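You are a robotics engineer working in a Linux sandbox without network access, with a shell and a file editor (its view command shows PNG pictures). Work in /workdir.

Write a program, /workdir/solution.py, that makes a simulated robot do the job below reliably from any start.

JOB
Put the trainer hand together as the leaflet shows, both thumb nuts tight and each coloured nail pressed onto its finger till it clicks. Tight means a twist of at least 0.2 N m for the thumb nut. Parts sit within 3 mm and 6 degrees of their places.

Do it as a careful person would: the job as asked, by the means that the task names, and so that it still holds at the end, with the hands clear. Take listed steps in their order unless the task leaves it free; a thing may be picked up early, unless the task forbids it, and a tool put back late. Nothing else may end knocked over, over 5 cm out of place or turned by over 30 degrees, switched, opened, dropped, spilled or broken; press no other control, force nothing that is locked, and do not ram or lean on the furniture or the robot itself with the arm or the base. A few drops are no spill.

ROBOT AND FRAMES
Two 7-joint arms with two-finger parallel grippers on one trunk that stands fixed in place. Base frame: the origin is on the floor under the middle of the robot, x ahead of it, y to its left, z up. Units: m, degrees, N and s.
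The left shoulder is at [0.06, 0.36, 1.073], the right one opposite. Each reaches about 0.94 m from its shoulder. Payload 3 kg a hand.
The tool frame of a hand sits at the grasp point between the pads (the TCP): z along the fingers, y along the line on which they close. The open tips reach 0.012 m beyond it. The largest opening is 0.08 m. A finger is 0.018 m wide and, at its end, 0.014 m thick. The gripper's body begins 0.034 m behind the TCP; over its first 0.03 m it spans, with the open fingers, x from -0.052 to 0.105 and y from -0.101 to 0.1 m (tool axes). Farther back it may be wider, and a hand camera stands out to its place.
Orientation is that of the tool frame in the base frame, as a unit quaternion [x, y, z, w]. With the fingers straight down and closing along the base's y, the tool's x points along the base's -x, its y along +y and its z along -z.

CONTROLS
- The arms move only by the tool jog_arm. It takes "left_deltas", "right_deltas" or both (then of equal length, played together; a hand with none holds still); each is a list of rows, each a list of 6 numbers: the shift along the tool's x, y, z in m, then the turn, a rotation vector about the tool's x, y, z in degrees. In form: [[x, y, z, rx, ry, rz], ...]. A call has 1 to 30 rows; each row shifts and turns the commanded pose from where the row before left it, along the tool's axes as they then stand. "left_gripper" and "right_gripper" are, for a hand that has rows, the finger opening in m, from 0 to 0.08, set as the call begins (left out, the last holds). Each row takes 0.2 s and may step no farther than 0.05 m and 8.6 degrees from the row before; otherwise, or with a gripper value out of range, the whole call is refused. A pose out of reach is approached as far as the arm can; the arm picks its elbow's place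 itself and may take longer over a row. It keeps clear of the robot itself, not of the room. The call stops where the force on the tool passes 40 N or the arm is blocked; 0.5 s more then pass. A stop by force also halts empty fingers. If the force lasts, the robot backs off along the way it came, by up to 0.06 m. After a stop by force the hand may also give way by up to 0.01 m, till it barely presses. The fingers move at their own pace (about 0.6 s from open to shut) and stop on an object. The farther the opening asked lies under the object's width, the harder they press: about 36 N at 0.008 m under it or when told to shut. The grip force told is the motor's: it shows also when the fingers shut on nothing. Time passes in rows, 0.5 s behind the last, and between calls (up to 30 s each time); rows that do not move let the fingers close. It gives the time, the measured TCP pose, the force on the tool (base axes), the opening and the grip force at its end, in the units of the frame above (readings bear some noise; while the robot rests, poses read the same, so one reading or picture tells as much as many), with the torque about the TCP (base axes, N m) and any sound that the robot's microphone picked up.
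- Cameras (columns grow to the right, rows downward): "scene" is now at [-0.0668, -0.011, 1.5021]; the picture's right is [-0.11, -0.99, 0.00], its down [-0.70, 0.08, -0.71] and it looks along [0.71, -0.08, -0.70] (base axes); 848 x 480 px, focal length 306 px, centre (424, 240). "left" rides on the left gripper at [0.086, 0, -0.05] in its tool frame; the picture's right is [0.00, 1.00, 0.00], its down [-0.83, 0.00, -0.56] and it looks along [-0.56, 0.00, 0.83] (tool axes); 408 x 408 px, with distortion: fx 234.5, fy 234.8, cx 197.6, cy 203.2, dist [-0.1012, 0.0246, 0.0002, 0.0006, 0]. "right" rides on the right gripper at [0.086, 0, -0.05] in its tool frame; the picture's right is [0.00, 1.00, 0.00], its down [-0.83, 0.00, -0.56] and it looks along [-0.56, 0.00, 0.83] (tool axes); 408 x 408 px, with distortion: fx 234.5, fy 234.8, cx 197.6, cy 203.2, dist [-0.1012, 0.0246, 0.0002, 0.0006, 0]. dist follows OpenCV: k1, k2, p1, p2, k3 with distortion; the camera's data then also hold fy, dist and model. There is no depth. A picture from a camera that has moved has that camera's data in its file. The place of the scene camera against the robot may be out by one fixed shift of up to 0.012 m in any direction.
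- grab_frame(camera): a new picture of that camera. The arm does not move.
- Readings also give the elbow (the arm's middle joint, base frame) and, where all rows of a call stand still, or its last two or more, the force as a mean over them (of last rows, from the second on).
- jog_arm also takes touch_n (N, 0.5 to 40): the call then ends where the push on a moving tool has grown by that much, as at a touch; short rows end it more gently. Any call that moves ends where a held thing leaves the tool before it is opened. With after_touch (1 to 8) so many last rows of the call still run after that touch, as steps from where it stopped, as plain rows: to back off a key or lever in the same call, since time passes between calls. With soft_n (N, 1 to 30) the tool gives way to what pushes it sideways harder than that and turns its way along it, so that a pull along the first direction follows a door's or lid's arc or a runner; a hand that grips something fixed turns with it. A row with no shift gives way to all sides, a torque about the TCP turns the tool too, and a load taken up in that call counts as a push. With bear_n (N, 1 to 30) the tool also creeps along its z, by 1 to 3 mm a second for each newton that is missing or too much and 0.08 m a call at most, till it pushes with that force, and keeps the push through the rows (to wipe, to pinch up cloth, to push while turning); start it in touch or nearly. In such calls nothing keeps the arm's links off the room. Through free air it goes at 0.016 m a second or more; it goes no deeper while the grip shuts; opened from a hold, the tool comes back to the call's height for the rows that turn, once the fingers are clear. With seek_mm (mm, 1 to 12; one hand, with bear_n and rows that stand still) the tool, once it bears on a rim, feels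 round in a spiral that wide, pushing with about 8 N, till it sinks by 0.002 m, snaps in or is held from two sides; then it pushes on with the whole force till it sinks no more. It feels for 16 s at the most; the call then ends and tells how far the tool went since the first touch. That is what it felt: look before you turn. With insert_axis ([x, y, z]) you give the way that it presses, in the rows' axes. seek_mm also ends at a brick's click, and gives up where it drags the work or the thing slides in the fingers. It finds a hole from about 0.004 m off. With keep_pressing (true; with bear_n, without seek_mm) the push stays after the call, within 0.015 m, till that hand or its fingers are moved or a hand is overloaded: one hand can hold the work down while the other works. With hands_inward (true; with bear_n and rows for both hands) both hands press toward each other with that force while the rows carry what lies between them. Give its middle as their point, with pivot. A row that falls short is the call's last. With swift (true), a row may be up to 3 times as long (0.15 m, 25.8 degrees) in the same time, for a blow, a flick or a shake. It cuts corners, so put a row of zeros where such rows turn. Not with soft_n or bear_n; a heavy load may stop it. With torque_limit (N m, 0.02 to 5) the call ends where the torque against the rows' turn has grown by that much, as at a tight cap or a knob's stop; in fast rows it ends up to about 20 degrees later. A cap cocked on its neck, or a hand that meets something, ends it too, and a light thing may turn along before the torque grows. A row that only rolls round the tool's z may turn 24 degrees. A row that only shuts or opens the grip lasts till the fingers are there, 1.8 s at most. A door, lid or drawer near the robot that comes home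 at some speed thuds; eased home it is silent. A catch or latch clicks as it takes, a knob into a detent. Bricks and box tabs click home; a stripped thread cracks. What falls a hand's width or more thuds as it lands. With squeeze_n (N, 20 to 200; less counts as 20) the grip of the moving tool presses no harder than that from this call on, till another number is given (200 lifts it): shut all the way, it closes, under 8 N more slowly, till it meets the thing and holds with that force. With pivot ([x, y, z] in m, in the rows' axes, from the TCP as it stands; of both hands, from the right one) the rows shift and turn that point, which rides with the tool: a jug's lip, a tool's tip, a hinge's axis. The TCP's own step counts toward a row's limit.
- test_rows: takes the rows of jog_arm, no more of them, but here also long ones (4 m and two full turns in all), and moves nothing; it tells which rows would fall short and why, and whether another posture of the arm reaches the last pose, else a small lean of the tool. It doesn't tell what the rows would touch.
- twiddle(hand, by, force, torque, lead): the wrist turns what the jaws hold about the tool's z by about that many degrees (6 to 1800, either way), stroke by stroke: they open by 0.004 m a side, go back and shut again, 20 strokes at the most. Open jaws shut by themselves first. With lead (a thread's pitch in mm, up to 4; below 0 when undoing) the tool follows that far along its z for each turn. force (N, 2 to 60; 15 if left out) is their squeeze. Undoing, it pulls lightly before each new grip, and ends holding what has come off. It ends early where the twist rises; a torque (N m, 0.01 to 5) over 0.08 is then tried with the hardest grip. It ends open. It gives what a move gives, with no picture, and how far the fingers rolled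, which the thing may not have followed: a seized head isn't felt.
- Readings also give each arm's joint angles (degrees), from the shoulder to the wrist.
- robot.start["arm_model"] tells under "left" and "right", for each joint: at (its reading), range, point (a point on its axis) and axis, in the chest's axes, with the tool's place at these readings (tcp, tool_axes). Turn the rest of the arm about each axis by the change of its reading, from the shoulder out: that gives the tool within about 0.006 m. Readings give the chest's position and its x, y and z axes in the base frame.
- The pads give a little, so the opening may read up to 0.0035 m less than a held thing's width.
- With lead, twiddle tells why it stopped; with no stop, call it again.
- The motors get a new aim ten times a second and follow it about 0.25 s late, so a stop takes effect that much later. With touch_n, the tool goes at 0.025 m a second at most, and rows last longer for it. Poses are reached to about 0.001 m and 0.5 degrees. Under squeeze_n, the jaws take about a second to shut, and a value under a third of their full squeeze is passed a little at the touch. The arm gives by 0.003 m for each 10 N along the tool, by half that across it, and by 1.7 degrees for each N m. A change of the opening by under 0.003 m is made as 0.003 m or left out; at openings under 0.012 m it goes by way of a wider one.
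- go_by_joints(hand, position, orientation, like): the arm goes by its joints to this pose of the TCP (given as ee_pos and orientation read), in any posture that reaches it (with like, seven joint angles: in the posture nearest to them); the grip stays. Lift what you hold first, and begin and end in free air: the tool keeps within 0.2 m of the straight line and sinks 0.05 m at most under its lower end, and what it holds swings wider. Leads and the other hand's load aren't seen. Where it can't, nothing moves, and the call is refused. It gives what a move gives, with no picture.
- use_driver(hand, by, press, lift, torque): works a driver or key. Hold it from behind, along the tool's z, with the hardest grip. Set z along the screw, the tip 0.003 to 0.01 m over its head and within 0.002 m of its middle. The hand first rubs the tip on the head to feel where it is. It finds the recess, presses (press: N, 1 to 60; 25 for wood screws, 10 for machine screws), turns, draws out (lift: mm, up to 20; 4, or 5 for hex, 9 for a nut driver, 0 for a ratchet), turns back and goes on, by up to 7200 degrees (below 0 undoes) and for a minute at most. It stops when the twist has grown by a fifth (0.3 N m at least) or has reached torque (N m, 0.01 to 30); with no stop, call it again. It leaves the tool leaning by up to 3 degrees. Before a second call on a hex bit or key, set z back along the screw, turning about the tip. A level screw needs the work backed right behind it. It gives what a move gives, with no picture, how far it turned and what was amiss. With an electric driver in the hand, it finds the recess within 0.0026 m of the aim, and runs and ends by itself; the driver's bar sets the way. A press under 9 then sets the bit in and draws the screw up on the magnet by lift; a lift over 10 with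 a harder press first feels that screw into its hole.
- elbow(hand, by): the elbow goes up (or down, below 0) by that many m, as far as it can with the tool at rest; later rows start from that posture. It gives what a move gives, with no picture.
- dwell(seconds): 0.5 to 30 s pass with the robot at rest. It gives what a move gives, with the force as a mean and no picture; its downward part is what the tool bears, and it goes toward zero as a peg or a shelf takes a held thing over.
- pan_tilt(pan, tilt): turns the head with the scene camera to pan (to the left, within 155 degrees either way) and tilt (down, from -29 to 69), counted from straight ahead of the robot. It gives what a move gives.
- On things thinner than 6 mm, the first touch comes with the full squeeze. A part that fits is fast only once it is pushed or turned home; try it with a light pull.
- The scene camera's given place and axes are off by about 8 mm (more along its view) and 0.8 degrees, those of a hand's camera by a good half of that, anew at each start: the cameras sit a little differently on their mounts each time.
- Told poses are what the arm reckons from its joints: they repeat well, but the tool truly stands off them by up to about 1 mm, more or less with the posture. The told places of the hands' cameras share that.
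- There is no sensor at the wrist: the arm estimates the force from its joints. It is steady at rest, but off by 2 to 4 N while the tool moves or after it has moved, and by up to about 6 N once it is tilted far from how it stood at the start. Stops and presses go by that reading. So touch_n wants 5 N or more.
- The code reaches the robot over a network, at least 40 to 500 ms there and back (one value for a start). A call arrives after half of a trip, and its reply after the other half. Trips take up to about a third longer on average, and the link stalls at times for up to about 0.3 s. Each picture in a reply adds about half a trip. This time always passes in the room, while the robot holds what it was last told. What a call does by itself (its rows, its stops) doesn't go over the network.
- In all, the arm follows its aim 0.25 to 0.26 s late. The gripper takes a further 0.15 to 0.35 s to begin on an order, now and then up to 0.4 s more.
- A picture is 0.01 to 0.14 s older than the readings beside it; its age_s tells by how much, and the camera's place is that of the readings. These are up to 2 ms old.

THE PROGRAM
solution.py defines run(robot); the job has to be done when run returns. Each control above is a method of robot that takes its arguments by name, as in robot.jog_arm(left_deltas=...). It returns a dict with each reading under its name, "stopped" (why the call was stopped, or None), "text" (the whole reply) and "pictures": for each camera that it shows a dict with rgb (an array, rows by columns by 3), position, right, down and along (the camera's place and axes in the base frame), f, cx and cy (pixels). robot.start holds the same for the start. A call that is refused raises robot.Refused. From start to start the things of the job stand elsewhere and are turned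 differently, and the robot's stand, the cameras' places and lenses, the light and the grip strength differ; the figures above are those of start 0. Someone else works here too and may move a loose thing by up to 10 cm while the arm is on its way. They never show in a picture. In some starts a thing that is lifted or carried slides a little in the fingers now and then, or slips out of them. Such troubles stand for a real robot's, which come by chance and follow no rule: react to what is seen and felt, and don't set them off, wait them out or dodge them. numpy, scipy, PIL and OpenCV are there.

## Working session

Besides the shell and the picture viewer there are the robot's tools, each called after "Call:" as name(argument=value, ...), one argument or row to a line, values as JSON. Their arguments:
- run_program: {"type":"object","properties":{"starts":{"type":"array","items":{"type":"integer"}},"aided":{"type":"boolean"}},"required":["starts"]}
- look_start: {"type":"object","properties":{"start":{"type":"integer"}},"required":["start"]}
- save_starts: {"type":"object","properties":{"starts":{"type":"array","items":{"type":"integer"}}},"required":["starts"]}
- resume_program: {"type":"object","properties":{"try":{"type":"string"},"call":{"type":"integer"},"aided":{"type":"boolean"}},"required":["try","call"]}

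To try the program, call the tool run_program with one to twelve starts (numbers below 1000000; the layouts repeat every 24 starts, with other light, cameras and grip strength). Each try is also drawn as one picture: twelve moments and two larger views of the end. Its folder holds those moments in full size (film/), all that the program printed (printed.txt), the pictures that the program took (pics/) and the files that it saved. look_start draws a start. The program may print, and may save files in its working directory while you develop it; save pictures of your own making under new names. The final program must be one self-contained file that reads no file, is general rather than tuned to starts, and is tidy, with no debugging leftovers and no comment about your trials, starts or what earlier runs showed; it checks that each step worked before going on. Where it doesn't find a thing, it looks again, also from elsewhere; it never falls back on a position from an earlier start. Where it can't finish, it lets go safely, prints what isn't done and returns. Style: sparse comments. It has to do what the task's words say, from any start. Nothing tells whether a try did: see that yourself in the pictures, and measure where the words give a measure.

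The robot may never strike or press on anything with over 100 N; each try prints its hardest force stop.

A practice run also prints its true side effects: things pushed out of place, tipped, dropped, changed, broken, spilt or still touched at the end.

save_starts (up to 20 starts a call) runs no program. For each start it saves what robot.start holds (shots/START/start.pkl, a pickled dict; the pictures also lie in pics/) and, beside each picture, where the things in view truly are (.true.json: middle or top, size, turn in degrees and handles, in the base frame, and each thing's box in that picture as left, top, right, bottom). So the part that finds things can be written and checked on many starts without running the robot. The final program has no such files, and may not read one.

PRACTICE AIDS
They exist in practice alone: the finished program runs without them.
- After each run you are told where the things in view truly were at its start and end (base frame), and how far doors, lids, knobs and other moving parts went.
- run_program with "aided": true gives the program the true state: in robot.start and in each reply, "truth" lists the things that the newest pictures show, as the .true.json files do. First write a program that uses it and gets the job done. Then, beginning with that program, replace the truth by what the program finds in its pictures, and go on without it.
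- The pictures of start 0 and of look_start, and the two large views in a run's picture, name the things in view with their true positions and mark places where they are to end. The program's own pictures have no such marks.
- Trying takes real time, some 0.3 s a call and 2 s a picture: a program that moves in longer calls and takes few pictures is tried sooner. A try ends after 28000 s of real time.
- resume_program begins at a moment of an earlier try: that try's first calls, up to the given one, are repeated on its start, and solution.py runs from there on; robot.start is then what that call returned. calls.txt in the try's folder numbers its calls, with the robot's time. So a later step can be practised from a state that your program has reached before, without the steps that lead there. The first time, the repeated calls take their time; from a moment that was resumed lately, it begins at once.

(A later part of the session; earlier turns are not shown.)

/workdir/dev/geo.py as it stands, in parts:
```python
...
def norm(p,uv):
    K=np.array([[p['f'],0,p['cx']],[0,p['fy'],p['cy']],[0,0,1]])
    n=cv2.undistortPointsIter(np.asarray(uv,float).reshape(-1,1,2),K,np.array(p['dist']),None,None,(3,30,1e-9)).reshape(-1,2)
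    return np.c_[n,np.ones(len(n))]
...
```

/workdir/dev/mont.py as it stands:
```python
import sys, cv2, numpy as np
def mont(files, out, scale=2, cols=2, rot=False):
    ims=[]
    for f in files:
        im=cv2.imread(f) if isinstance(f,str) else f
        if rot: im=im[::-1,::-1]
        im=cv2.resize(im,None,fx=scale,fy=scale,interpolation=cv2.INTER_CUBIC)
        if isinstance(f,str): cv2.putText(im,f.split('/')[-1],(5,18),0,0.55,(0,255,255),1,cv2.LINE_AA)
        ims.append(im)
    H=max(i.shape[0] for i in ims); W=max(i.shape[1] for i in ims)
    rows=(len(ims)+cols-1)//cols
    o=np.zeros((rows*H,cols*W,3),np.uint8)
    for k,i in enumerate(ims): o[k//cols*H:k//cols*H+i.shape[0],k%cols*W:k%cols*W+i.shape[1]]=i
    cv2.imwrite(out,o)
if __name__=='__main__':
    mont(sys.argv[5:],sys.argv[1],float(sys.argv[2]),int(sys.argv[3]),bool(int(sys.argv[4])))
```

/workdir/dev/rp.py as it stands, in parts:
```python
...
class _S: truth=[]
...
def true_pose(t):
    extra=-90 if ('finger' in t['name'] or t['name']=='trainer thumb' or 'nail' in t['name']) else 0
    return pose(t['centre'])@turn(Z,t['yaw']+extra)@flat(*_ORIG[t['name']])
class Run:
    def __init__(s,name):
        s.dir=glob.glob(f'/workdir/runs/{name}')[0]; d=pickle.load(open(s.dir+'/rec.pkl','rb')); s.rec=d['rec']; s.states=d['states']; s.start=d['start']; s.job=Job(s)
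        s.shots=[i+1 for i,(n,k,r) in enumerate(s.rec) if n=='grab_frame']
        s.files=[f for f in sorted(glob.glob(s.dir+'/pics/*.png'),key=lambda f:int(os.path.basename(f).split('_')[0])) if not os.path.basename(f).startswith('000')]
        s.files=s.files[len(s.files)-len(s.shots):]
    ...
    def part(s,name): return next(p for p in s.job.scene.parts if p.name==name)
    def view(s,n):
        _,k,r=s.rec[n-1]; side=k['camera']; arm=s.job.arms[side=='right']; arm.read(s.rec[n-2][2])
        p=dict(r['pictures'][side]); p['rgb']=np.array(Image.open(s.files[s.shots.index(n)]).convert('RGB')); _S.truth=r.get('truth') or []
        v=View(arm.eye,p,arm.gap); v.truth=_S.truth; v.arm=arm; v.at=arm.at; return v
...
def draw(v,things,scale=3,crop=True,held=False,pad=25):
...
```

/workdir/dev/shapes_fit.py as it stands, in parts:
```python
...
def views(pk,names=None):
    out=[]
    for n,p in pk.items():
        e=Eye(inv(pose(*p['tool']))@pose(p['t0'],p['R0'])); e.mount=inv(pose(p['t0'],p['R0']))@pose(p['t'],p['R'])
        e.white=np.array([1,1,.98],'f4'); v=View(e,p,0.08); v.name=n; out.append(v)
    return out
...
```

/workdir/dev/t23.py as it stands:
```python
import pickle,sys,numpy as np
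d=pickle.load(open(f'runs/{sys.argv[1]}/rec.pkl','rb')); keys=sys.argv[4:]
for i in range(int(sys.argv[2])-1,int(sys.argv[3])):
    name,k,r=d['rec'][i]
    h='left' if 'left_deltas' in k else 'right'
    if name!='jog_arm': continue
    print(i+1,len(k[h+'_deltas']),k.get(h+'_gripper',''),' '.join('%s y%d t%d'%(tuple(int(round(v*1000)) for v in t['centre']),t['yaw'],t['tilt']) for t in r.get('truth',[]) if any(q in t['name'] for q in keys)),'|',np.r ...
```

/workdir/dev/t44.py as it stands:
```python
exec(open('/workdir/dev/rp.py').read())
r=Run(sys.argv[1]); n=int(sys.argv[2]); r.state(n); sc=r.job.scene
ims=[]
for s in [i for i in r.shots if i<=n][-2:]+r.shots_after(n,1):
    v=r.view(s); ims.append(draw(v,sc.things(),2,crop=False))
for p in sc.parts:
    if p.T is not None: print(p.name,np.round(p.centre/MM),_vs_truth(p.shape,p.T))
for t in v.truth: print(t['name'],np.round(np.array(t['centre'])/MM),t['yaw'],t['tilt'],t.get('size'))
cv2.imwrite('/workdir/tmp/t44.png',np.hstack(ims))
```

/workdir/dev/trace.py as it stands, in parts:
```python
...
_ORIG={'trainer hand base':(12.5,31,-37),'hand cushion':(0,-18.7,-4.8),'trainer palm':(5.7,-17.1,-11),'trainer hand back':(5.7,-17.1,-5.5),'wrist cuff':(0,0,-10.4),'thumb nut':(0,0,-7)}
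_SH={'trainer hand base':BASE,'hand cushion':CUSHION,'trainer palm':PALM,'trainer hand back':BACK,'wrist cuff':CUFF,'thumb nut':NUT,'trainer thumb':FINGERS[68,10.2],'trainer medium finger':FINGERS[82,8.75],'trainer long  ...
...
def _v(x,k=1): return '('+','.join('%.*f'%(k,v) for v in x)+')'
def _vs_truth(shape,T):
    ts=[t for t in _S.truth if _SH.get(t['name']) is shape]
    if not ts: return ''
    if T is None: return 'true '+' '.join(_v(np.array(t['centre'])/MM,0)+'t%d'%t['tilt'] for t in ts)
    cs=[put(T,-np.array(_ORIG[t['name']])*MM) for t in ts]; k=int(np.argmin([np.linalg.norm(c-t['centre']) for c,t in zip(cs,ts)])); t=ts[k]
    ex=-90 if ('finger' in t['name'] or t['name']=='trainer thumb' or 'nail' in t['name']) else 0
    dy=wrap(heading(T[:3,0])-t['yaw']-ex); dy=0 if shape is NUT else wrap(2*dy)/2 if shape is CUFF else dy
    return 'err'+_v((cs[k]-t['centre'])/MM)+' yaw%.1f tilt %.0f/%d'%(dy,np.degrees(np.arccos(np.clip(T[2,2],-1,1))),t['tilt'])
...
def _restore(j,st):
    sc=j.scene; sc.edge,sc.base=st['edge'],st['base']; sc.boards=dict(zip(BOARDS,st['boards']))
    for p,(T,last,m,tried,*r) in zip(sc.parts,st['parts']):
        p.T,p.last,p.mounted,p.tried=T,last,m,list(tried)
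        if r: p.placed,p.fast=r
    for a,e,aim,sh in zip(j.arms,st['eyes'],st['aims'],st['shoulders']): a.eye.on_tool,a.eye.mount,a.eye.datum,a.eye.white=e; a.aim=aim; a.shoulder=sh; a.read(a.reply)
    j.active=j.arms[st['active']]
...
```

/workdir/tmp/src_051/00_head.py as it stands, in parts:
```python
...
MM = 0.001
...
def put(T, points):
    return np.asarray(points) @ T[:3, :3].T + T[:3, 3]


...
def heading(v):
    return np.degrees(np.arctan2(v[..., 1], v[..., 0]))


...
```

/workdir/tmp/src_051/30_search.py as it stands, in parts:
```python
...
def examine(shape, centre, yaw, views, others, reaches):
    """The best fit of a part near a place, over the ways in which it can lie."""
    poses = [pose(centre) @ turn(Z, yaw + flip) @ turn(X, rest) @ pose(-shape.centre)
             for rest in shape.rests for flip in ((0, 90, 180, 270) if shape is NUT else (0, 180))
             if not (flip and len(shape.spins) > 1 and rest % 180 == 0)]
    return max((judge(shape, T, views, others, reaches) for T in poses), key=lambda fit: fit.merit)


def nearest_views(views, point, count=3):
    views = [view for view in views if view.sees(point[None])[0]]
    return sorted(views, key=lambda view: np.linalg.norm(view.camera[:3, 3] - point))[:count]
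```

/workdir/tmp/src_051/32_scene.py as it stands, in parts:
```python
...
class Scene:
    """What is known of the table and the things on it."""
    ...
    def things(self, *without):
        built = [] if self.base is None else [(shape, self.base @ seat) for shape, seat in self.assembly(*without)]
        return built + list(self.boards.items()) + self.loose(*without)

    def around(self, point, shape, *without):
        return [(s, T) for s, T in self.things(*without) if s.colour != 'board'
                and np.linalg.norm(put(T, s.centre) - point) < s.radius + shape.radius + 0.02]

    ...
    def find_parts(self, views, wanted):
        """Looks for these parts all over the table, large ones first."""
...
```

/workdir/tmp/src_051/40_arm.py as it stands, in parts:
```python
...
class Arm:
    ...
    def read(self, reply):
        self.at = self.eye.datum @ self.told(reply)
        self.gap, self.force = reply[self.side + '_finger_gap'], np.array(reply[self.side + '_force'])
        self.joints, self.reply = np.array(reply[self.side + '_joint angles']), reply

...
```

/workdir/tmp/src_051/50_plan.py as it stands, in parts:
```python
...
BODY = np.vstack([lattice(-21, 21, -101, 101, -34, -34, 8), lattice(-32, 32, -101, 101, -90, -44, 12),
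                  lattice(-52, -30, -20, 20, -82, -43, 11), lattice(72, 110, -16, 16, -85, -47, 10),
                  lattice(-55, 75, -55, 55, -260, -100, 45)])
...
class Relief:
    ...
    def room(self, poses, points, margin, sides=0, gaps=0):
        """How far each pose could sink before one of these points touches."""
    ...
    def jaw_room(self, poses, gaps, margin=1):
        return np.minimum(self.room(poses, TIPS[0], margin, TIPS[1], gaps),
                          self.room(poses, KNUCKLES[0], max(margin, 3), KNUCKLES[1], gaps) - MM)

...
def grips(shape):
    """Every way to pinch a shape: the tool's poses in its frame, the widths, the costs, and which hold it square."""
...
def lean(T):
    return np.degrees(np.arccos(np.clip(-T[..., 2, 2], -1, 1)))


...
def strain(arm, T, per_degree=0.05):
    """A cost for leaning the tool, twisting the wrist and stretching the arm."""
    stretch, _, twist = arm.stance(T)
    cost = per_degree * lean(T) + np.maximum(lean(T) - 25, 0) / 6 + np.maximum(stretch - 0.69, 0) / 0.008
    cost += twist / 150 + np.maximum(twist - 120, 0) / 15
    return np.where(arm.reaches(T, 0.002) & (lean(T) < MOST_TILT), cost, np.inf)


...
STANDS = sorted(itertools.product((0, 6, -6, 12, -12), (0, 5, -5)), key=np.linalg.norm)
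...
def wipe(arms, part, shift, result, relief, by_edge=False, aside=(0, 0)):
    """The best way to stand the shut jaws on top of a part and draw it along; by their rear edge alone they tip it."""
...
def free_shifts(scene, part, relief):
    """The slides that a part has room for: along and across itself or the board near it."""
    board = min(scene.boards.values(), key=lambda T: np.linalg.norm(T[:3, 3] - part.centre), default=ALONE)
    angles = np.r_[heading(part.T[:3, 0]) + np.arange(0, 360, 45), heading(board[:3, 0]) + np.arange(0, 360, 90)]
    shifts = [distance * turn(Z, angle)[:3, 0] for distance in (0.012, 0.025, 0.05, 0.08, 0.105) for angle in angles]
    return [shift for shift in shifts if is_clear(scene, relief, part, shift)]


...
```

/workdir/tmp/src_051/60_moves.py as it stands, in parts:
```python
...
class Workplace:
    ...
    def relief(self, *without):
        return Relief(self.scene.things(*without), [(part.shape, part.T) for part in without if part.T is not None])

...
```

```bash
cd /workdir; cat > dev/t45.py <<'E'
# survey results vs truth, from the first saved state
exec(open('/workdir/dev/rp.py').read())
for name in sorted(sum([glob.glob('/workdir/runs/'+a) for a in sys.argv[1:]],[])):
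    name=os.path.basename(name)
    try: r=Run(name)
    except Exception as e: continue
    if not r.states: continue
    st=r.states[0]; _restore(r.job,st[3]); sc=r.job.scene
    truth={}
    for n,k,rep in r.rec[:35]:
        for t in rep.get('truth') or []: truth[(t['name'],round(t['centre'][0],2),round(t['centre'][1],2))]=t
    _S.truth=list(truth.values()); bad=[]
    for p in sc.parts:
        ts=[t for t in _S.truth if _SH.get(t['name']) is p.shape]
        if p.T is None: bad.append((p.name,'missing')); continue
        if not ts: continue
        d=min(np.linalg.norm(put(p.T,-np.array(_ORIG[t['name']])*MM)-t['centre']) for t in ts)
        if d>0.005: bad.append((p.name,_vs_truth(p.shape,p.T),_v(p.centre/MM,0)))
    ys=[t['centre'][1] for t in _S.truth if t['name'] in _SH]; xs=[t['centre'][0] for t in _S.truth if t['name'] in _SH]
    b=[put(T,s.corners) for s,T in sc.boards.items()]
    print(name,'y %.0f..%.0f boards %.0f..%.0f x %.0f..%.0f boards ..%.0f'%(min(ys)/MM,max(ys)/MM,b[1][:,1].min()/MM,b[0][:,1].max()/MM,min(xs)/MM,max(xs)/MM,np.vstack(b)[:,0].max()/MM),bad)
E
python3 dev/t45.py '039*' '049*' '051*' '026*' 2>&1 | cut -c1-260
```

```text
026_start48 y -430..314 boards -464..355 x 678..880 boards ..947 []
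026_start51 y -460..307 boards -494..355 x 644..811 boards ..897 []
026_start53 y -417..386 boards -451..435 x 644..903 boards ..907 []
026_start55 y -413..374 boards -450..390 x 609..820 boards ..887 []
026_start56 y -410..337 boards -444..383 x 651..909 boards ..908 []
026_start60 y -411..420 boards -447..421 x 661..861 boards ..903 [('thumb', 'err(-0.2,-0.5,-5.1) yaw0.4 tilt 176/0', '(661,-223,743)')]
026_start62 y -535..309 boards -573..317 x 661..828 boards ..892 []
026_start64 y -410..398 boards -444..403 x 638..835 boards ..904 []
026_start65 y -322..510 boards -359..530 x 652..914 boards ..905 []
026_start67 y -402..420 boards -437..404 x 619..848 boards ..896 [('little finger', 'err(-18.2,-153.0,0.3) yaw155.2 tilt 176/7', '(830,-403,760)'), ('index finger', 'err(-173.6,-157.8,30.9) yaw-14.6 tilt 83/8', '(663,-559,792)')]
026_start68 y -459..350 boards -499..400 x 640..857 boards ..894 []
026_start71 y -448..421 boards -485..404 x 621..830 boards ..897 []
039_start1 y -377..465 boards -413..454 x 675..877 boards ..906 []
039_start10 y -456..419 boards -445..425 x 641..913 boards ..901 []
039_start11 y -368..424 boards -409..461 x 645..828 boards ..895 []
039_start13 y -360..408 boards -394..454 x 652..851 boards ..898 []
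039_start15 y -405..413 boards -442..412 x 607..803 boards ..872 []
039_start18 y -410..404 boards -444..454 x 647..838 boards ..906 []
039_start21 y -366..428 boards -406..454 x 638..830 boards ..901 []
039_start22 y -400..407 boards -434..398 x 640..886 boards ..897 []
039_start6 y -416..355 boards -445..405 x 639..837 boards ..905 []
039_start64 y -410..398 boards -444..402 x 638..835 boards ..904 []
039_start68 y -459..350 boards -499..400 x 640..857 boards ..894 []
039_start9 y -357..518 boards -367..504 x 640..830 boards ..902 [('middle finger', 'err(0.4,0.5,-5.0) yaw-0.6 tilt 176/0', '(830,-194,758)')]
049_start100 y -464..359 boards -500..356 x 674..828 boards ..905 []
049_start101 y -417..386 boards -452..436 x 644..903 boards ..909 []
049_start102 y -416..355 boards -445..405 x 639..837 boards ..905 []
049_start103 y -413..374 boards -450..390 x 609..820 boards ..887 []
049_start104 y -410..337 boards -446..384 x 651..910 boards ..908 []
049_start105 y -358..518 boards -367..503 x 640..830 boards ..902 [('little finger', 'err(1.1,-0.2,-5.5) yaw-0.4 tilt 177/0', '(801,-240,758)'), ('middle finger', 'err(1.2,0.4,-5.7) yaw-0.7 tilt 175/0', '(831,-194,758)'), ('ring finger', 'err(-0.1,1.0,-4.9) ya
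049_start106 y -456..419 boards -445..426 x 641..913 boards ..901 []
049_start107 y -368..424 boards -409..462 x 645..828 boards ..896 []
049_start96 y -430..314 boards -463..353 x 678..880 boards ..947 []
049_start97 y -377..465 boards -413..456 x 675..877 boards ..905 []
049_start98 y -410..382 boards -445..437 x 638..835 boards ..905 []
049_start99 y -460..307 boards -495..355 x 643..811 boards ..896 []
051_start108 y -411..420 boards -448..420 x 661..861 boards ..903 []
051_start109 y -360..408 boards -394..454 x 652..851 boards ..896 []
051_start110 y -535..309 boards -572..319 x 661..828 boards ..892 []
051_start111 y -405..413 boards -441..412 x 607..803 boards ..871 []
051_start112 y -410..398 boards -444..403 x 638..835 boards ..903 []
051_start113 y -322..510 boards -358..530 x 652..914 boards ..904 []
051_start114 y -410..404 boards -444..455 x 647..838 boards ..906 []
051_start115 y -402..420 boards -437..405 x 619..848 boards ..896 []
051_start116 y -459..350 boards -499..400 x 640..857 boards ..896 []
051_start117 y -366..428 boards -405..455 x 638..830 boards ..901 []
051_start118 y -400..407 boards -435..398 x 640..886 boards ..897 []
051_start119 y -448..421 boards -485..403 x 621..830 boards ..896 [('palm', 'err(-160.6,-887.7,-5.5) yaw97.0 tilt 172/0', '(668,-632,761)')]
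```

```bash
cd /workdir; cat > dev/t46.py <<'E'
# replay the survey's search for one part
exec(open('/workdir/dev/rp.py').read())
def survey_views(r):
    st=r.states[0]; _restore(r.job,st[3]); sc=r.job.scene
    first=next(i+1 for i,(n,k,_) in enumerate(r.rec) if k.get('touch_n')==6)
    out=[]
    for side in ('left','right'):
        s=[i for i in r.shots if i<first and r.rec[i-1][1]['camera']==side]
        out+=[r.view(i) for i in s[:1]+s[-3:]]
    truth={}
    for n,k,rep in r.rec[:first]:
        for t in rep.get('truth') or []: truth[(t['name'],round(t['centre'][0],2),round(t['centre'][1],2))]=t
    _S.truth=list(truth.values())
    sc.base=true_pose(next(t for t in _S.truth if t['name']=='trainer hand base')); sc.boards={}
    for p in sc.parts: p.T=None
    return out
if __name__=='__main__' and 't46' in sys.argv[0]:
    r=Run(sys.argv[1]); views=survey_views(r); sc=r.job.scene
    w=Scene.weigh
    def weigh(s,part,T,centre,views,*wo):
        near=nearest_views(views,centre)
        f=examine(part.shape,centre,heading(T[:3,0]),near,s.around(centre,part.shape,*wo),(9,6,4,2.5,1.8))
        print(part.name,_v(centre/MM,0),'%.0f'%heading(T[:3,0]),len(near),'score%.2f area%.0f merit%.2f n%d'%(f.score,f.area,f.merit,f.count),_vs_truth(part.shape,f.T))
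        return w(s,part,T,centre,views,*wo)
    Scene.weigh=weigh
    sc.find_parts(views,[p for p in sc.parts if p.name in sys.argv[2:]])
    cv2.imwrite('/workdir/tmp/t46.png',np.vstack([np.hstack([draw(v,sc.things(),1,False) for v in views[k:k+4]]) for k in (0,4)]))
E
python3 dev/t46.py 051_start119 palm back
```

```text
palm (824,354,769) -96 3 score0.63 area7299 merit2.14 n458 err(1.2,101.2,-7.1) yaw-0.1 tilt 8/0
palm (676,-628,769) -168 1 score0.48 area3674 merit1.61 n75 err(-148.0,-881.2,5.4) yaw-84.7 tilt 13/0
palm (676,-650,753) -168 1 score0.47 area4125 merit1.63 n64 err(-154.6,-904.6,-10.6) yaw-76.1 tilt 15/0
back (676,-636,763) -168 1 score0.31 area3937 merit1.41 n103 err(-162.1,-993.2,2.6) yaw98.2 tilt 172/0
back (678,-658,747) -168 1 score0.30 area4268 merit1.43 n104 err(-160.5,-1016.0,-12.1) yaw98.0 tilt 173/0
back (678,-602,787) -168 1 score0.34 area3567 merit1.41 n99 err(-162.8,-959.1,28.3) yaw96.7 tilt 174/0
palm (829,357,759) -90 3 score0.60 area7200 merit2.16 n451 err(-0.3,90.4,-10.9) yaw178.8 tilt 179/0
palm (669,-659,748) 8 1 score0.49 area4202 merit1.65 n62 err(-157.1,-915.8,-18.5) yaw-72.2 tilt 16/0
back (829,357,759) -90 3 score0.90 area7297 merit2.59 n431 err(-0.7,-0.1,0.6) yaw-0.1 tilt 0/0
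back (669,-659,748) 8 1 score0.29 area4313 merit1.42 n105 err(-160.7,-1015.4,-11.0) yaw98.1 tilt 173/0
```

View /workdir/tmp/t46.png

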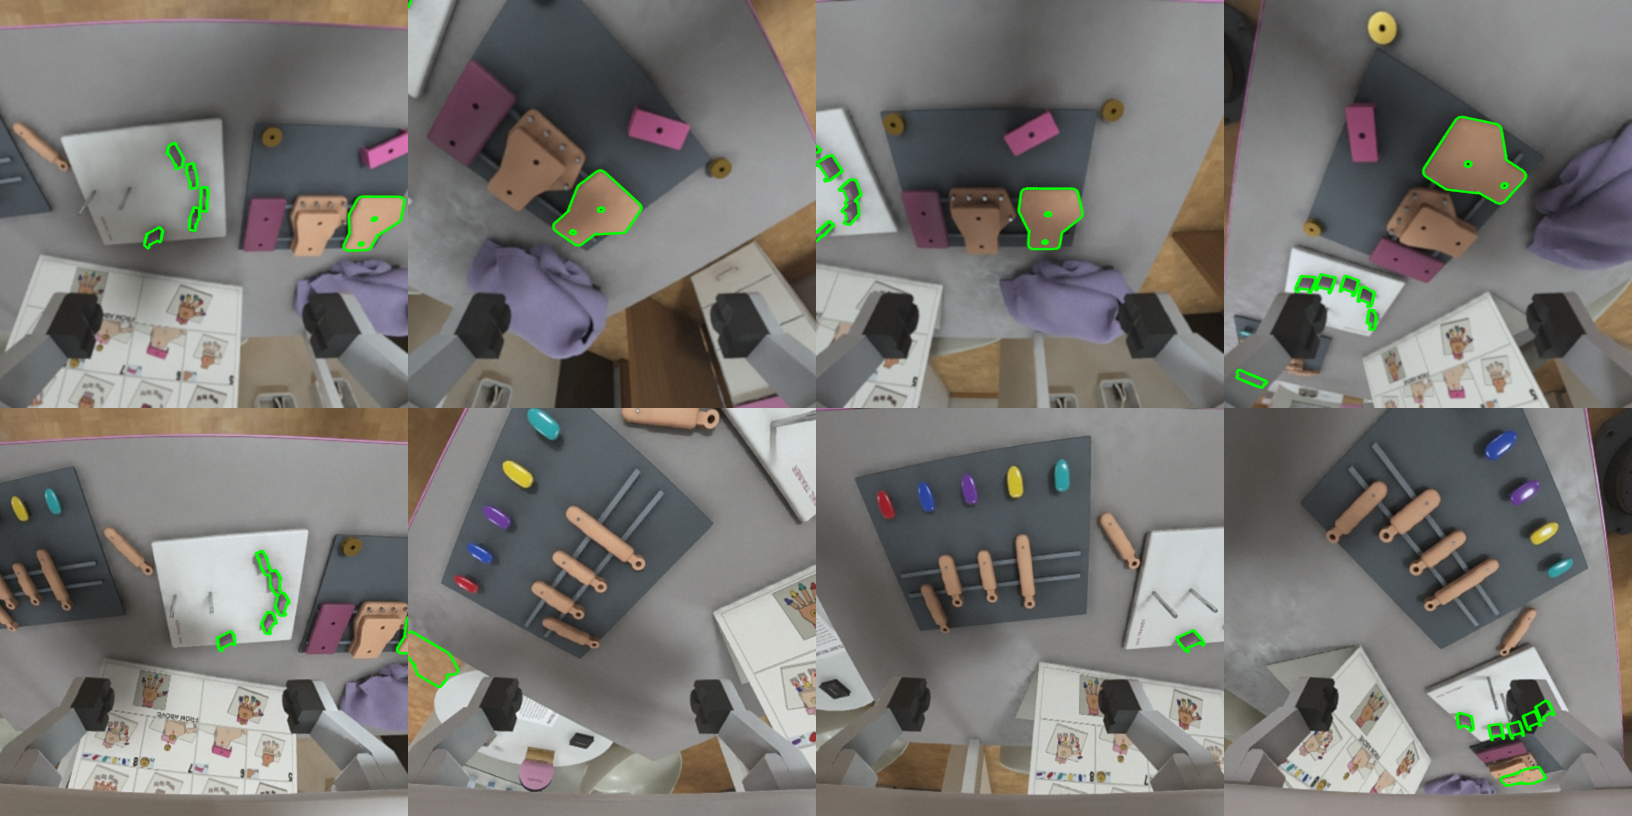

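```bash
cd /workdir; grep -n -i "ring" runs/051_start113/trace.txt | head -20 | cut -c1-220; python3 dev/t23.py 051_start113 36 290 'medium finger' | awk -F'|' '{split($1,a," "); k=$1; sub(/^[0-9]+ [0-9]+ [0-9.]* /,"",k); if (k!=p && length(k)>5) print; if (length(k)>5) p=k}' | cut -c1-200 | head -40
```

```text
61: 164   280  bring !! Trouble the part slipped out of the grip
108: 284   450 mount ring finger
109: 288   455  inspect ring finger False score0.13 n351 area-940 true (990,-219,748)t0 (707,-8,781)t0
110: 292   462  inspect ring finger False score0.00 n387 area-1464 true (990,-219,748)t0 (707,-8,781)t0
111: 300   473  inspect ring finger True score0.82 n239 area953 err(-0.2,-0.4,-0.9) yaw-0.3 tilt 1/0 at(990,-219,747) gap0.32
112: 300   473  bring !! Lost the jaws cannot get at the ring finger
113: 300   473 mount !! Lost the jaws cannot get at the ring finger
122: 316   487 mount ring finger
123: 320   492  inspect ring finger True score0.82 n245 area955 err(-0.5,-0.5,-0.7) yaw-0.5 tilt 1/0 at(990,-219,747) gap0.31
124: 320   492  bring !! Lost the jaws cannot get at the ring finger
125: 320   492 mount !! Lost the jaws cannot get at the ring finger
134: 336   506 mount ring finger
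135: 340   510  inspect ring finger True score0.82 n244 area964 err(-0.4,-0.3,-0.8) yaw-0.4 tilt 1/0 at(990,-219,747) gap0.30
136: 340   510  bring !! Lost the jaws cannot get at the ring finger
137: 340   510 mount !! Lost the jaws cannot get at the ring finger
36 10  (914, -217, 753) y102 t7 (814, -317, 763) y-87 t0 | [ 629.9 -200.   752. ] [-2.0, -0.6, 1.4] 0.0 
270 4  (914, -217, 753) y102 t7 (814, -317, 777) y-87 t0 | [ 789.3 -318.3  785.3] [-0.1, -0.8, -2.8] 0.0168 
271 3  (914, -217, 753) y102 t7 (813, -317, 854) y-87 t0 | [ 788.4 -318.1  862.1] [-1.9, -2.1, -1.0] 0.0168 
272 23  (914, -217, 753) y102 t7 (583, 38, 841) y72 t12 | [604.8  30.5 853.5] [-1.6, -0.3, -0.5] 0.0168 
274 1  (914, -217, 753) y102 t7 (583, 38, 848) y72 t12 | [604.9  30.5 860.9] [-0.9, -1.0, -1.7] 0.0168 
275 8  (914, -217, 753) y102 t7 (706, -7, 816) y72 t12 | [727.2 -14.7 828.8] [-1.4, -0.9, 0.2] 0.0168 
277 3  (914, -217, 753) y102 t7 (706, -8, 801) y72 t12 | [727.9 -15.  813.6] [-1.2, -1.8, 0.6] 0.0168 
278 4  (914, -217, 753) y102 t7 (706, -8, 790) y72 t11 | [727.7 -15.4 802.6] [-1.3, -2.6, 2.7] 0.0168 
279 1 0.0235 (914, -217, 753) y102 t7 (707, -8, 781) y72 t0 | [727.6 -15.4 801.1] [-1.7, -2.2, 1.5] 0.0238 
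285 7 0.08 (990, -219, 748) y103 t0 (707, -8, 781) y72 t0 | [ 893.3 -180.9  832.1] [-0.4, -2.8, -1.7] 0.0795 
```

```bash
cd /workdir; awk '$1>=405 && $1<=450' runs/051_start111/trace.txt | cut -c1-220; echo; tail -22 runs/051_start110/trace.txt | cut -c1-220
```

```text
 406   684   ~ twiddle {'by': 1800.0} None  F (0,-2,0) z75.7 gap40.3 [1060.0]
 407   747   ~ twiddle {'by': 1800.0} None  F (-1,0,-2) z74.5 gap39.6 [900.0]
 408   791   ~ twiddle {'by': 1476.0034332275395} the twist at the wrist rose to the torque asked for  F (2,-2,0) z75.0 gap37.4 [223.0]
 410   793  tighten True
 414   796   track_base True score0.64 n2024 err(0.6,0.2,0.0) yaw1.2 tilt 0/0
 414   796  inspect front nut True score0.48 n216 area363 err(0.2,-0.1,-0.9) yaw0.0 tilt 3/0 seat(1.6,-0.4,3.2,3.9)
 414   796 mount rear nut
 419   801  inspect rear nut True score0.85 n224 area465 err(-0.7,-0.2,0.8) yaw0.0 tilt 1/0 at(664,165,757) gap0.45
 419   801   pick rear nut l G(-0,1,16) lean8/8 open12 room2.7 c0.5
 421   805    grasp look score0.87 n109 corr(-0.0,0.9,-0.0)
 424   809    grasp gap24.9 F(1,1,0)
 425   810   place lift6.5 lean7 play6 c2.9
 427   814     ~ jog_arm {} row 8 (left hand): the held thing left the tool  F (1,0,-0) z112.0 gap0.0 []
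 427   814    take_aim !! Trouble the part slipped out of the grip
 427   814   place !! Trouble the part slipped out of the grip
 427   814  bring !! Trouble the part slipped out of the grip
 427   814  recover 
 437   824  inspect rear nut True score0.83 n206 area460 err(130.1,29.2,-56.6) yaw0.0 tilt 178/0 at(838,6,745) gap0.32
 437   824  bring !! Lost the jaws cannot get at the rear nut
 437   824 mount !! Lost the jaws cannot get at the rear nut
 437   824 mount rear nut
 442   829  inspect rear nut True score0.79 n203 area433 err(129.9,28.9,-56.2) yaw0.0 tilt 177/0 at(838,6,745) gap0.33
 442   829  bring !! Lost the jaws cannot get at the rear nut
 442   829 mount !! Lost the jaws cannot get at the rear nut
 442   829 mount rear nut
 447   833  inspect rear nut True score0.76 n202 area428 err(130.2,28.7,-56.5) yaw0.0 tilt 177/0 at(838,6,745) gap0.31
 447   833  bring !! Lost the jaws cannot get at the rear nut
 447   833 mount !! Lost the jaws cannot get at the rear nut

 723  1326   track_base True score0.56 n1700 err(0.3,0.2,0.0) yaw-0.1 tilt 0/0
 723  1326   track_host True v2 score0.79 n150 d(0.6,0.3,-0.1)0.4 err(-1.1,-1.1,0.1) yaw0.8 tilt 0/0
 723  1326  inspect blue nail True  seat(1.4,1.3,1.1,3.0) rel(-1.3,-0.5,1.3)(-0.8,0.7,-3.0)
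 727  1330   track_base True score0.53 n1595 err(0.3,0.2,0.0) yaw-0.2 tilt 0/0
 727  1330   track_host True v2 score0.46 n220 d(0.5,0.2,-0.0)-0.1 err(-1.3,-0.3,-0.1) yaw0.6 tilt 0/0
 727  1330  inspect teal nail True err(-0.4,-1.0,-0.7) yaw0.8 tilt 2/0 seat(1.5,0.1,2.0,1.0) rel(-1.5,0.2,0.1)(1.0,1.7,0.2) TRUE(-0.4,0.0,0.6) y-0 t0 fast
 731  1334   track_base True score0.55 n1552 err(0.3,-0.1,0.0) yaw-0.1 tilt 0/0
 731  1334   track_host True v2 score0.57 n158 d(-0.2,0.3,0.7)0.1 err(-0.7,-0.1,0.5) yaw0.4 tilt 0/0
 731  1334  inspect red nail True err(-1.4,-1.1,0.9) yaw0.6 tilt 2/0 seat(0.8,1.1,1.8,1.9) rel(-0.8,-0.2,1.1)(-1.6,0.7,-1.9) TRUE(-1.0,-1.1,0.6) y-2 t0 fast
 735  1337   track_base True score0.56 n1675 err(0.6,0.8,0.0) yaw-0.1 tilt 0/0
 735  1337   track_host True v2 score0.63 n171 d(0.2,-0.3,0.5)-0.1 err(-1.1,0.0,0.3) yaw0.7 tilt 0/0
 735  1337  inspect yellow nail True err(0.1,0.5,1.1) yaw0.2 tilt 2/0 seat(0.9,1.5,2.5,1.3) rel(-0.8,-0.4,1.5)(-2.3,0.9,-0.5) TRUE(0.5,0.5,0.6) y-0 t0 fast
 739  1341   track_base True score0.61 n1610 err(0.2,-0.8,0.0) yaw-0.2 tilt 0/0
 739  1341  inspect thumb True score0.54 n165 area115 err(-0.2,-1.8,1.2) yaw-179.2 tilt 22/0 at(698,-19,782) gap0.04
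 743  1344   track_base True score0.58 n1831 err(0.3,0.0,0.0) yaw-0.3 tilt 0/0
 743  1344  inspect little finger True score0.83 n148 area141 err(-1.2,-0.9,0.1) yaw1.2 tilt 6/0 seat(1.5,0.2,5.5,3.5)
 747  1348   track_base True score0.56 n1351 err(0.6,0.8,0.0) yaw-0.2 tilt 0/0
 747  1348  inspect middle finger True score0.59 n254 area459 err(-0.5,0.1,-0.7) yaw0.7 tilt 1/0 seat(0.6,-1.0,1.0,0.9)
 751  1352   track_base True score0.57 n1444 err(0.3,0.3,0.0) yaw-0.3 tilt 0/0
 751  1352  inspect index finger True score0.64 n209 area234 err(-0.7,-0.0,0.3) yaw0.2 tilt 10/0 seat(1.5,-0.1,10.5,1.5)
 755  1355   track_base True score0.41 n1701 err(0.3,-0.8,0.0) yaw-0.1 tilt 0/0
 755  1355  inspect ring finger True score0.74 n204 area319 err(-0.4,-0.7,2.2) yaw0.4 tilt 8/0 seat(0.8,1.9,8.0,1.5)
```

```bash
cd /workdir; python3 dev/t44.py 051_start111 437 | head -18; cat dev/t32.py; cat src/12_parts.py
```

```text
cushion [727. -23. 758.] 
palm [726. -18. 774.] 
thumb [701.  50. 781.] 
little finger [648. -64. 781.] 
middle finger [634.  -3. 781.] 
index finger [645.  26. 780.] 
ring finger [640. -36. 780.] 
back [726. -18. 791.] 
cuff [765. -24. 790.] 
front nut [708. -23. 804.] 
rear nut [838.   6. 745.] 
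purple nail [ 613. -304.  764.] 
blue nail [ 616. -354.  764.] 
teal nail [ 607. -203.  762.] 
red nail [ 619. -404.  764.] 
yellow nail [ 611. -255.  764.] 
exec(open('/workdir/dev/rp.py').read())
for name,part in (('043_start19','red nail'),('043_start9','blue nail')):
    R=Run(name); st=[s for s in R.states if s[0]=='bring' and s[1]==part][-1]; _restore(R.job,st[3]); p=R.part(part); j=R.job; sc=j.scene
    rel=j.relief(p); t=time.time(); print([a for a in STANDS if wipe(j.arms,p,np.zeros(3),p.T,rel,aside=a)]); n=draw_clear(sc,j.arms,p,rel); print(time.time()-t, n and (n.arm.side,_v(n.shift/MM),lean(n.start),n.cost,_v((n.start[:3,3]-p.centre)/MM)))


# ---------------------------------------------------------------- the kit
# Frames: base and plates at the front stud with y toward the wrist, fingers at the eye and nails at the socket
# with x toward the tip; z = 0 is the underside.

STUD_GAP = 56
STUD_TOPS = (69, 74)
CUSHION_Z, PALM_Z, FINGER_Z, BACK_Z, BACK_TOP = 14, 23.7, 33.8, 45, 55.5
PIN_TOP, BED_Z, CUFF_DEPTH, THREAD = 43.2, 10.4, 16.35, 6.5
CRADLE_FROM_TIP, PEG_FROM_TIP, NAIL_FROM_TIP = 18.4, 13.8, 12.6

# The leaflet: pin, heading, length, half width and nail of each finger.
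DIGITS = {'thumb': ((-45.9, 3.4), -151, 68, 10.2, 'purple'),
          'little finger': ((33, -32.4), -69, 66, 8.75, 'blue'),
          'middle finger': ((-11, -32.4), -97, 96, 8.75, 'teal'),
          'index finger': ((-33, -32.4), -111, 82, 8.75, 'red'),
          'ring finger': ((11, -32.4), -83, 82, 8.75, 'yellow')}
ANY_SIDE = (0, 90, 180, -90)


def rod(x, y, radius, z0, z1):
    return prism(circle(radius, (x, y), 12), z0, z1)


def base_shape():
    cradles = []
    for pin, angle, length, half, _ in DIGITS.values():
        T, w = pose((*pin, 0)) @ turn(Z, angle) @ pose((length - CRADLE_FROM_TIP, 0, 0)), half + 3.55
        walls = [(-w, w, 33.7), (-w, 2.35 - w, 40.5), (w - 2.35, w, 40.5)]
        cradles += [put(T, box(-4.6, 4.6, y0, y1, CUSHION_Z, top)) for y0, y1, top in walls]
    studs = [rod(0, y, 2.9, CUSHION_Z, top) for y, top in zip((0, STUD_GAP), STUD_TOPS)]
    return Shape('cradle', cradles, extras=[box(-112, 88, -142, 78, 0, CUSHION_Z)] + studs, rests=(0,))


def board_shape(rails, stands=()):
    extras = [box(-122, 122, y - 2.5, y + 2.5, 8, 15) for y in rails] + [box(x - 4, x + 4, -88, -70, 8, 20) for x in stands]
    return Shape('board', [box(-134, 134, -114.5, 114.5, 0, 8)], extras=extras, rests=(0,))


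def plate(height, bevel):
    return [prism(oblong(-26.1, 26.1, 10, 74), 0, height, 7.8, bevel),
            prism([(-26.1, 38), (-54.3, 5), (-38, -39.7), (39.8, -39.7), (43, -2.2), (26.1, 38)], 0, height, 7.8, bevel)]


def stud_holes(height):
    return [(0, y, z, 3.45, facing) for y in (0, STUD_GAP) for z, facing in ((height, 1), (0, -1))]


def wrist_pinches(z):
    return [(0, y, z, X, 52.2, cost) for y, cost in ((47, 3), (52, 0), (57, 0), (62, 0.6), (68, 4))]


def palm_shape():
    block = [prism(oblong(-25.3, 25.3, 10, 73), 8, 21.2, 3, 1.5),
             prism([(-25.3, 36), (-31.4, 10), (-31.4, -19), (39.1, -19), (39.1, -5), (25.3, 36)], 8, 21.2, 3, 1.5)]
    pins = [rod(*d[0], 2.5, 10, 19.5) for d in DIGITS.values()]
    return Shape('skin', plate(10.2, 2.4) + block, stud_holes(21.2), pins, wrist_pinches(7.5))


def finger_shape(length, half):
    bed = np.vstack([prism(oblong(20, length - 3.5, -half, half), 0, BED_Z, 4.5, 4.4),
                     prism(oblong(20, length, 3.5 - half, half - 3.5), 2.4, BED_Z, 2.6, 2.5)])
    pieces = [prism(circle(7.5), 0, 10.5), box(0, 16, -5.1, 5.1, 0, 10.5), bed,
              prism(oblong(11.7, length - 22, -half, half), -0.2, 14.1, 4.5, 4.4)]
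    peg, middle = length - PEG_FROM_TIP, length / 2 - 2
    holes = [(0, 0, 10.5, 3.2, 1), (0, 0, 0, 3.2, -1), (peg, 0, 11.8, 1.9, 1)]
    stations = [(x, abs(x - middle) / 12) for x in middle + np.arange(-28, 29, 7) if 17 < x < length - 14]
    thick = [(x, cost) for x, cost in stations if x < length - 26]
    pinches = [(x, 0, 7.5, Y, 2 * half, cost) for x, cost in stations] + [(x, 0, 9.6, Y, 2 * half, cost + 3) for x, cost in thick]
    rough = [(x, 0, 7, Z, 14.3, cost) for x, cost in thick]
    rough += [(x, 0, 7, turn(X, angle)[:3, 1], 1.64 * half + 4.8, cost + 4) for x, cost in thick[::2] for angle in (35, -35)]
    rough += [(*put(turn(Z, angle), (-3.5, 0, 6.5)), turn(Z, angle)[:3, 1], 15, 5) for angle in (0, 20, -20)]
    return Shape('skin', pieces, holes, [rod(peg, 0, 1.75, BED_Z, 12.8)], pinches, rough, ANY_SIDE)


def cuff_shape():
    pieces = [box(-29.8, 29.8, -14, 14, 16.35, 20.75), box(-29.8, -27.3, -14, 14, 0, 20.75), box(27.3, 29.8, -14, 14, 0, 20.75)]
    pinches = [(0, 0, 12, X, 59.6, 0), (0, 0, 18.55, Y, 28, 3)]
    return Shape('pink', pieces, [(0, 0, 20.75, 3.6, 1), (0, 0, 16.35, 3.6, -1)], (), pinches, (), ANY_SIDE, (0, 180))


def nut_shape():
    pinches = [(0, 0, 9, turn(Z, angle)[:3, 0], 25.2, 0) for angle in range(0, 180, 15)]
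    holes = [(0, 0, 13.5, 3, 1), (0, 0, 13.5, -12.7, 1), (0, 0, 0, 3, -1), (0, 0, 3.8, -12.7, -1)]
    return Shape('brass', [prism(circle(12.85, n=32), 3.8, 13.5)], holes, [rod(0, 0, 7, 0, 3.8)], pinches,
                 [(0, 0, 7, Z, 14, 1)], (0, 90, 180), range(0, 360, 30))


def nail_shape(colour):
    stations = [(-10.3, 2.8, 3.1), (-9.5, 4.7, 3.5), (-7, 6.9, 4.6), (-2, 7.5, 5.2), (6, 7.6, 5.5),
                (12, 6.9, 5.4), (16, 5.4, 4.4), (18.4, 3.4, 3.8), (20, 0.9, 3.4)]
    section = [(0.83, 0), (1, 0.3), (1, 0.65), (0.88, 0.85), (0.27, 1)]
    corners = [(x, side * half * y, top * z) for x, half, top in stations for y, z in section for side in (1, -1)]
    pinches = [(-8, 0, 1.8, Y, 15, 6), (2, 0, 1.8, Y, 15.2, 0), (12.5, 0, 1.8, Y, 15.2, 6)]
    rough = [(4, 0, 2.75, Z, 5.5, 0), (4.85, 0, 1.8, X, 30.3, 6)]
    return Shape(colour, [corners], [(-0.9, 0, 0, 2.15, -1)], (), pinches, rough, ANY_SIDE)


BASE = base_shape()
BOARDS = [board_shape((12.5, 83)), board_shape((12, 43.5), range(-100, 101, 50))]
CUSHION = Shape('plum', [prism(oblong(-28, 28, -36.3, 73.7), 0, 9.2, 5.7, 3.4)], stud_holes(9.2),
                pinches=[(0, y, 4.6, X, 56, abs(y - 24) / 20) for y in (-20, 0, 20, 24, 28, 32, 36, 56)])
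CRADLE = Shape('cradle', [box(-4.6, 4.6, -12.3, 12.3, CUSHION_Z, 40)], pinches=[(0, 0, 25, X, 9.2, 0)])
PROBE = Shape(None, [box(-12, 12, -18, 18, 0, 10)])
PALM = palm_shape()
BACK = Shape('skin', plate(10.05, 3.9), stud_holes(10.05), pinches=wrist_pinches(5))
CUFF = cuff_shape()
NUT = nut_shape()
FINGERS = {(length, half): finger_shape(length, half) for _, _, length, half, _ in DIGITS.values()}
NAILS = {d[4]: nail_shape(d[4]) for d in DIGITS.values()}
```

View /workdir/tmp/t44.png

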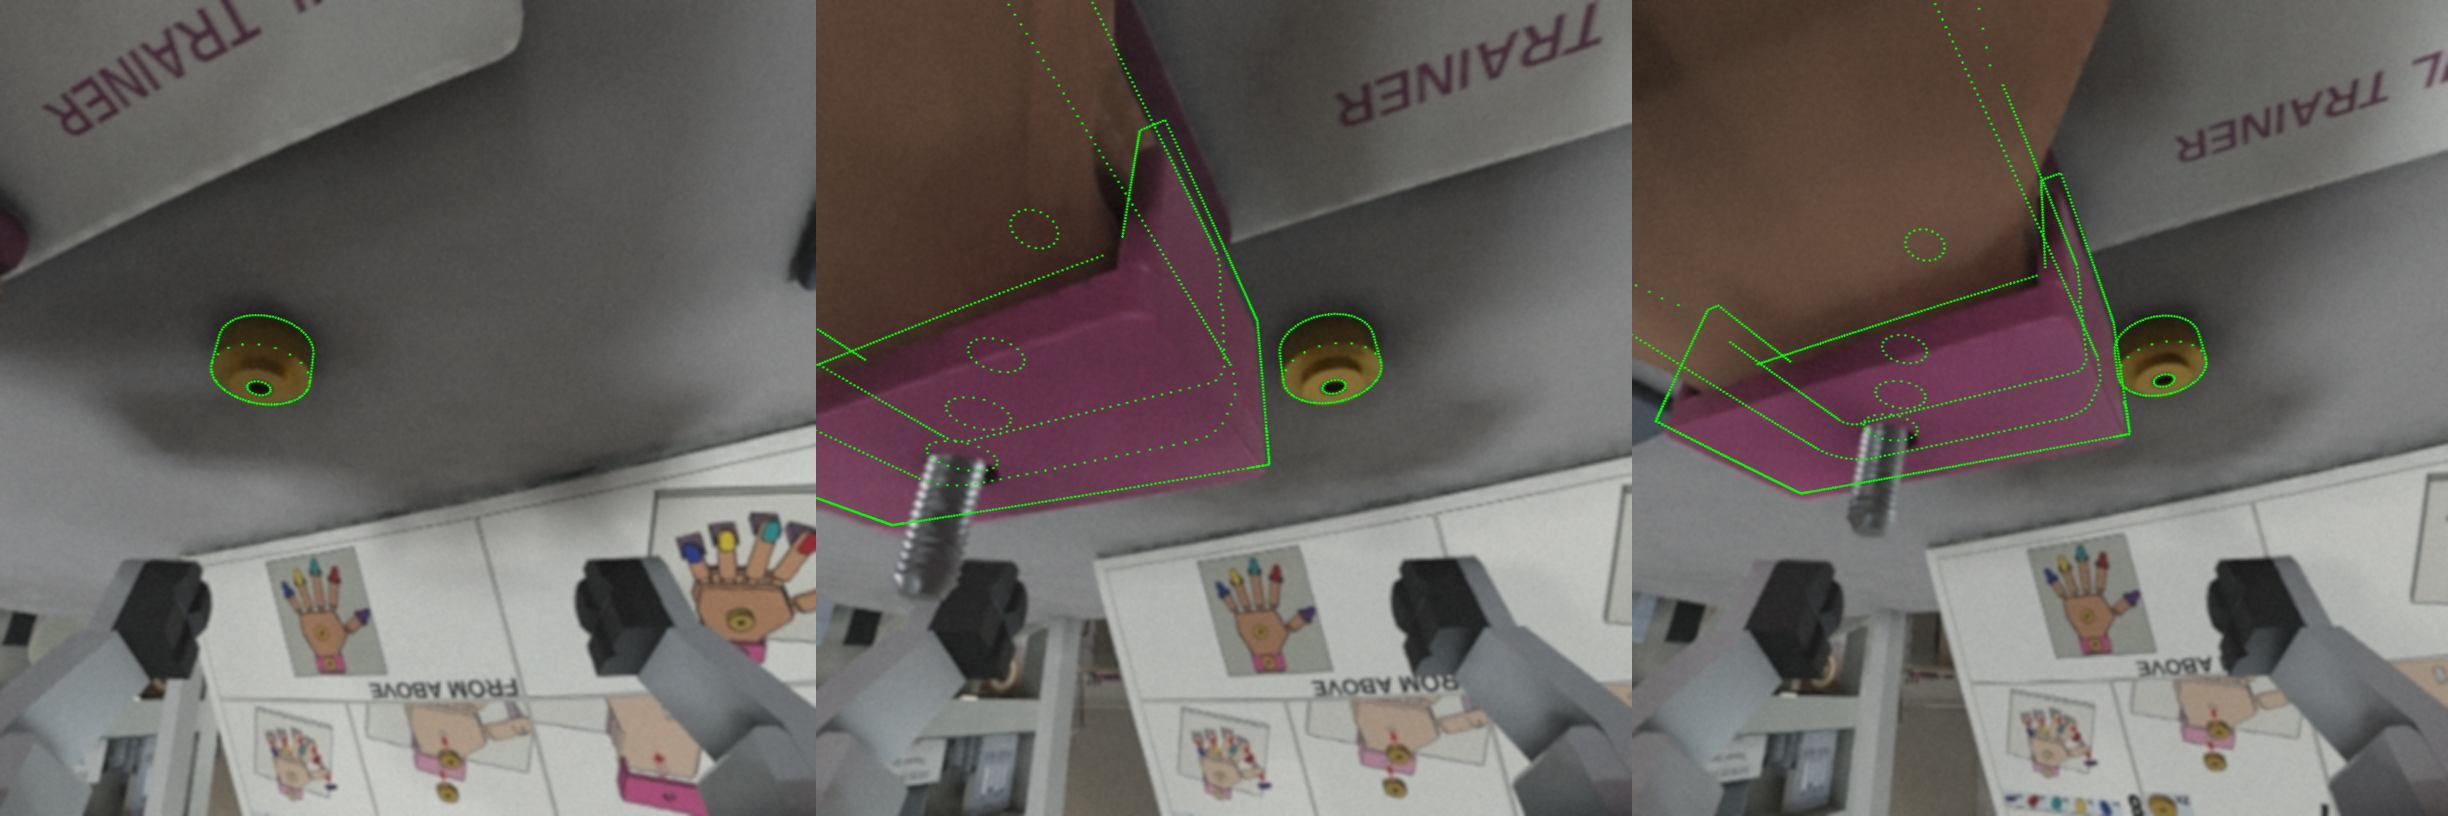

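```bash
cd /workdir; cat > dev/t47.py <<'E'
exec(open('/workdir/dev/rp.py').read())
R=Run(sys.argv[1]); part=sys.argv[2]; st=[s for s in R.states if s[0]=='bring' and s[1]==part][-1]; _restore(R.job,st[3]); p=R.part(part); j=R.job; sc=j.scene
rel=j.relief(p); print([a for a in STANDS if wipe(j.arms,p,np.zeros(3),p.T,rel,aside=a)])
for arm in j.arms:
    G,w,c,sq=grips(p.shape); T=p.T@G; s=strain(arm,T); ok=np.isfinite(s); T,w=T[ok],w[ok]
    jr=rel.jaw_room(T,w+.004); br=rel.room(T,BODY,6); br1=rel.room(T,BODY,1)
    print(arm.side,ok.sum(),'min lean',lean(T).min(),'jaw ok',(jr>0.0003).sum(),'body',np.sort(br[jr>0.0003])[-5:]/MM,np.sort(br1[jr>0.0003])[-5:]/MM)
for s in free_shifts(sc,p,rel):
    n=wipe(j.arms,p,s,p.T,rel)
    if n: print(_v(s/MM,0),n.arm.side,lean(n.start),n.cost)
E
python3 dev/t47.py 051_start111 'rear nut'; ls dev | tr '\n' ' '; head -c 1500 dev/t33.py; head -c 1500 dev/t34.py
```

```text
[]
left 761 min lean 25.663531808273984 jaw ok 0 body [] []
right 527 min lean 28.974409417127664 jaw ok 0 body [] []
NOTES.md _replay.py _state.py c1.py e1.py e10.py e11.py e2.py e3.py e4.py e5.py e6.py e7.py e8.py e9.py fin.py fingerfit.py geo.py handfit.py hist.py lib0.py m1.py m2.py m3.py m4.py miss.py mont.py nailfit.py nails.py nc.py off.py only.py poses5.pkl replay.py res.py rp.py shapes_fit.py sub.py sum.py t1.py t10.py t11.py t12.py t13.py t14.py t15.py t16.py t17.py t18.py t19.py t2.py t20.py t21.py t22.py t23.py t24.py t25.py t26.py t26b.py t27.py t28.py t29.py t3.py t30.py t31.py t32.py t33.py t34.py t35.py t36.py t37.py t38.py t39.py t4.py t40.py t41.py t42.py t43.py t44.py t45.py t46.py t47.py t5.py t6.py t7.py t8.py t9.py tl.py tl2.py trace.py v5.pkl x1.py x2.py x3.py x4.py x5.py x5base.py x6.py x6base.py x7.py x8.py x9.py xlib.py # collect all nail inspections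 with truth: (run, call, part name, true tilt)
exec(open('/workdir/dev/rp.py').read())
import re
out=[]
for d in sorted(glob.glob('/workdir/runs/*/rec.pkl')):
    d=os.path.dirname(d)
    if not glob.glob(d+'/pics/*.png'): continue
    for l in open(d+'/trace.txt'):
        m=re.match(r'\s*(\d+)\s+\d+\s+inspect (\w+ nail) True .*tilt (\d+)/(\d+)',l)
        if m: out.append((d.split('/')[-1],int(m[1]),m[2],int(m[3]),int(m[4]),'seat' in l))
pickle.dump(out,open('tmp/nail_insp.pkl','wb'))
print(len(out),[o for o in out if o[4]>60 and not (o[0].startswith('044') and o[1]>110)])
exec(open('/workdir/dev/rp.py').read())
out=pickle.load(open('tmp/nail_insp.pkl','rb'))
sel=[o for o in out if o[4]>160 and not (o[0].startswith('044') and o[1] not in (59,79)) and o[1] not in (973,1740,1454)]+[o for o in out if o[4]==0 and not o[5] and o[2]=='red nail' and o[0] in('043_start19','039_start10','043_start17')][:3]
tiles=[]
for name,n,part,a,b,_ in sel:
    R=Run(name); R.state(n); ks=[k for k in R.shots if k<=n][-2:]
    for k in ks:
        v=R.view(k); ts=[t for t in v.truth if t['name']==part.replace(' ',' trainer ')]
        if not ts: tiles.append(np.zeros((256,256,3),np.uint8)); continue
        uv=v.project(np.array(ts[0]['centre']))
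        im=cv2.getRectSubPix(np.ascontiguousarray(v.raw[...,::-1]),(76,76),tuple(map(float,uv))); im=cv2.resize(im,(256,256),interpolation=cv2.INTER_CUBIC)
        cv2.putText(im,'%s %d %d/%d'%(name[:3]+name[9:],k,a,b),(2,12),0,.4,(255,255,255)); tiles.append(im)
while len(tiles)%6: tiles.append(np.zeros((256,256,3),np.uint8))
cv2.imwrite('tmp/a.png',np.vstack([np.hstack(tiles[i:i+6]) for i in range(0,len(tiles),6)]))
```

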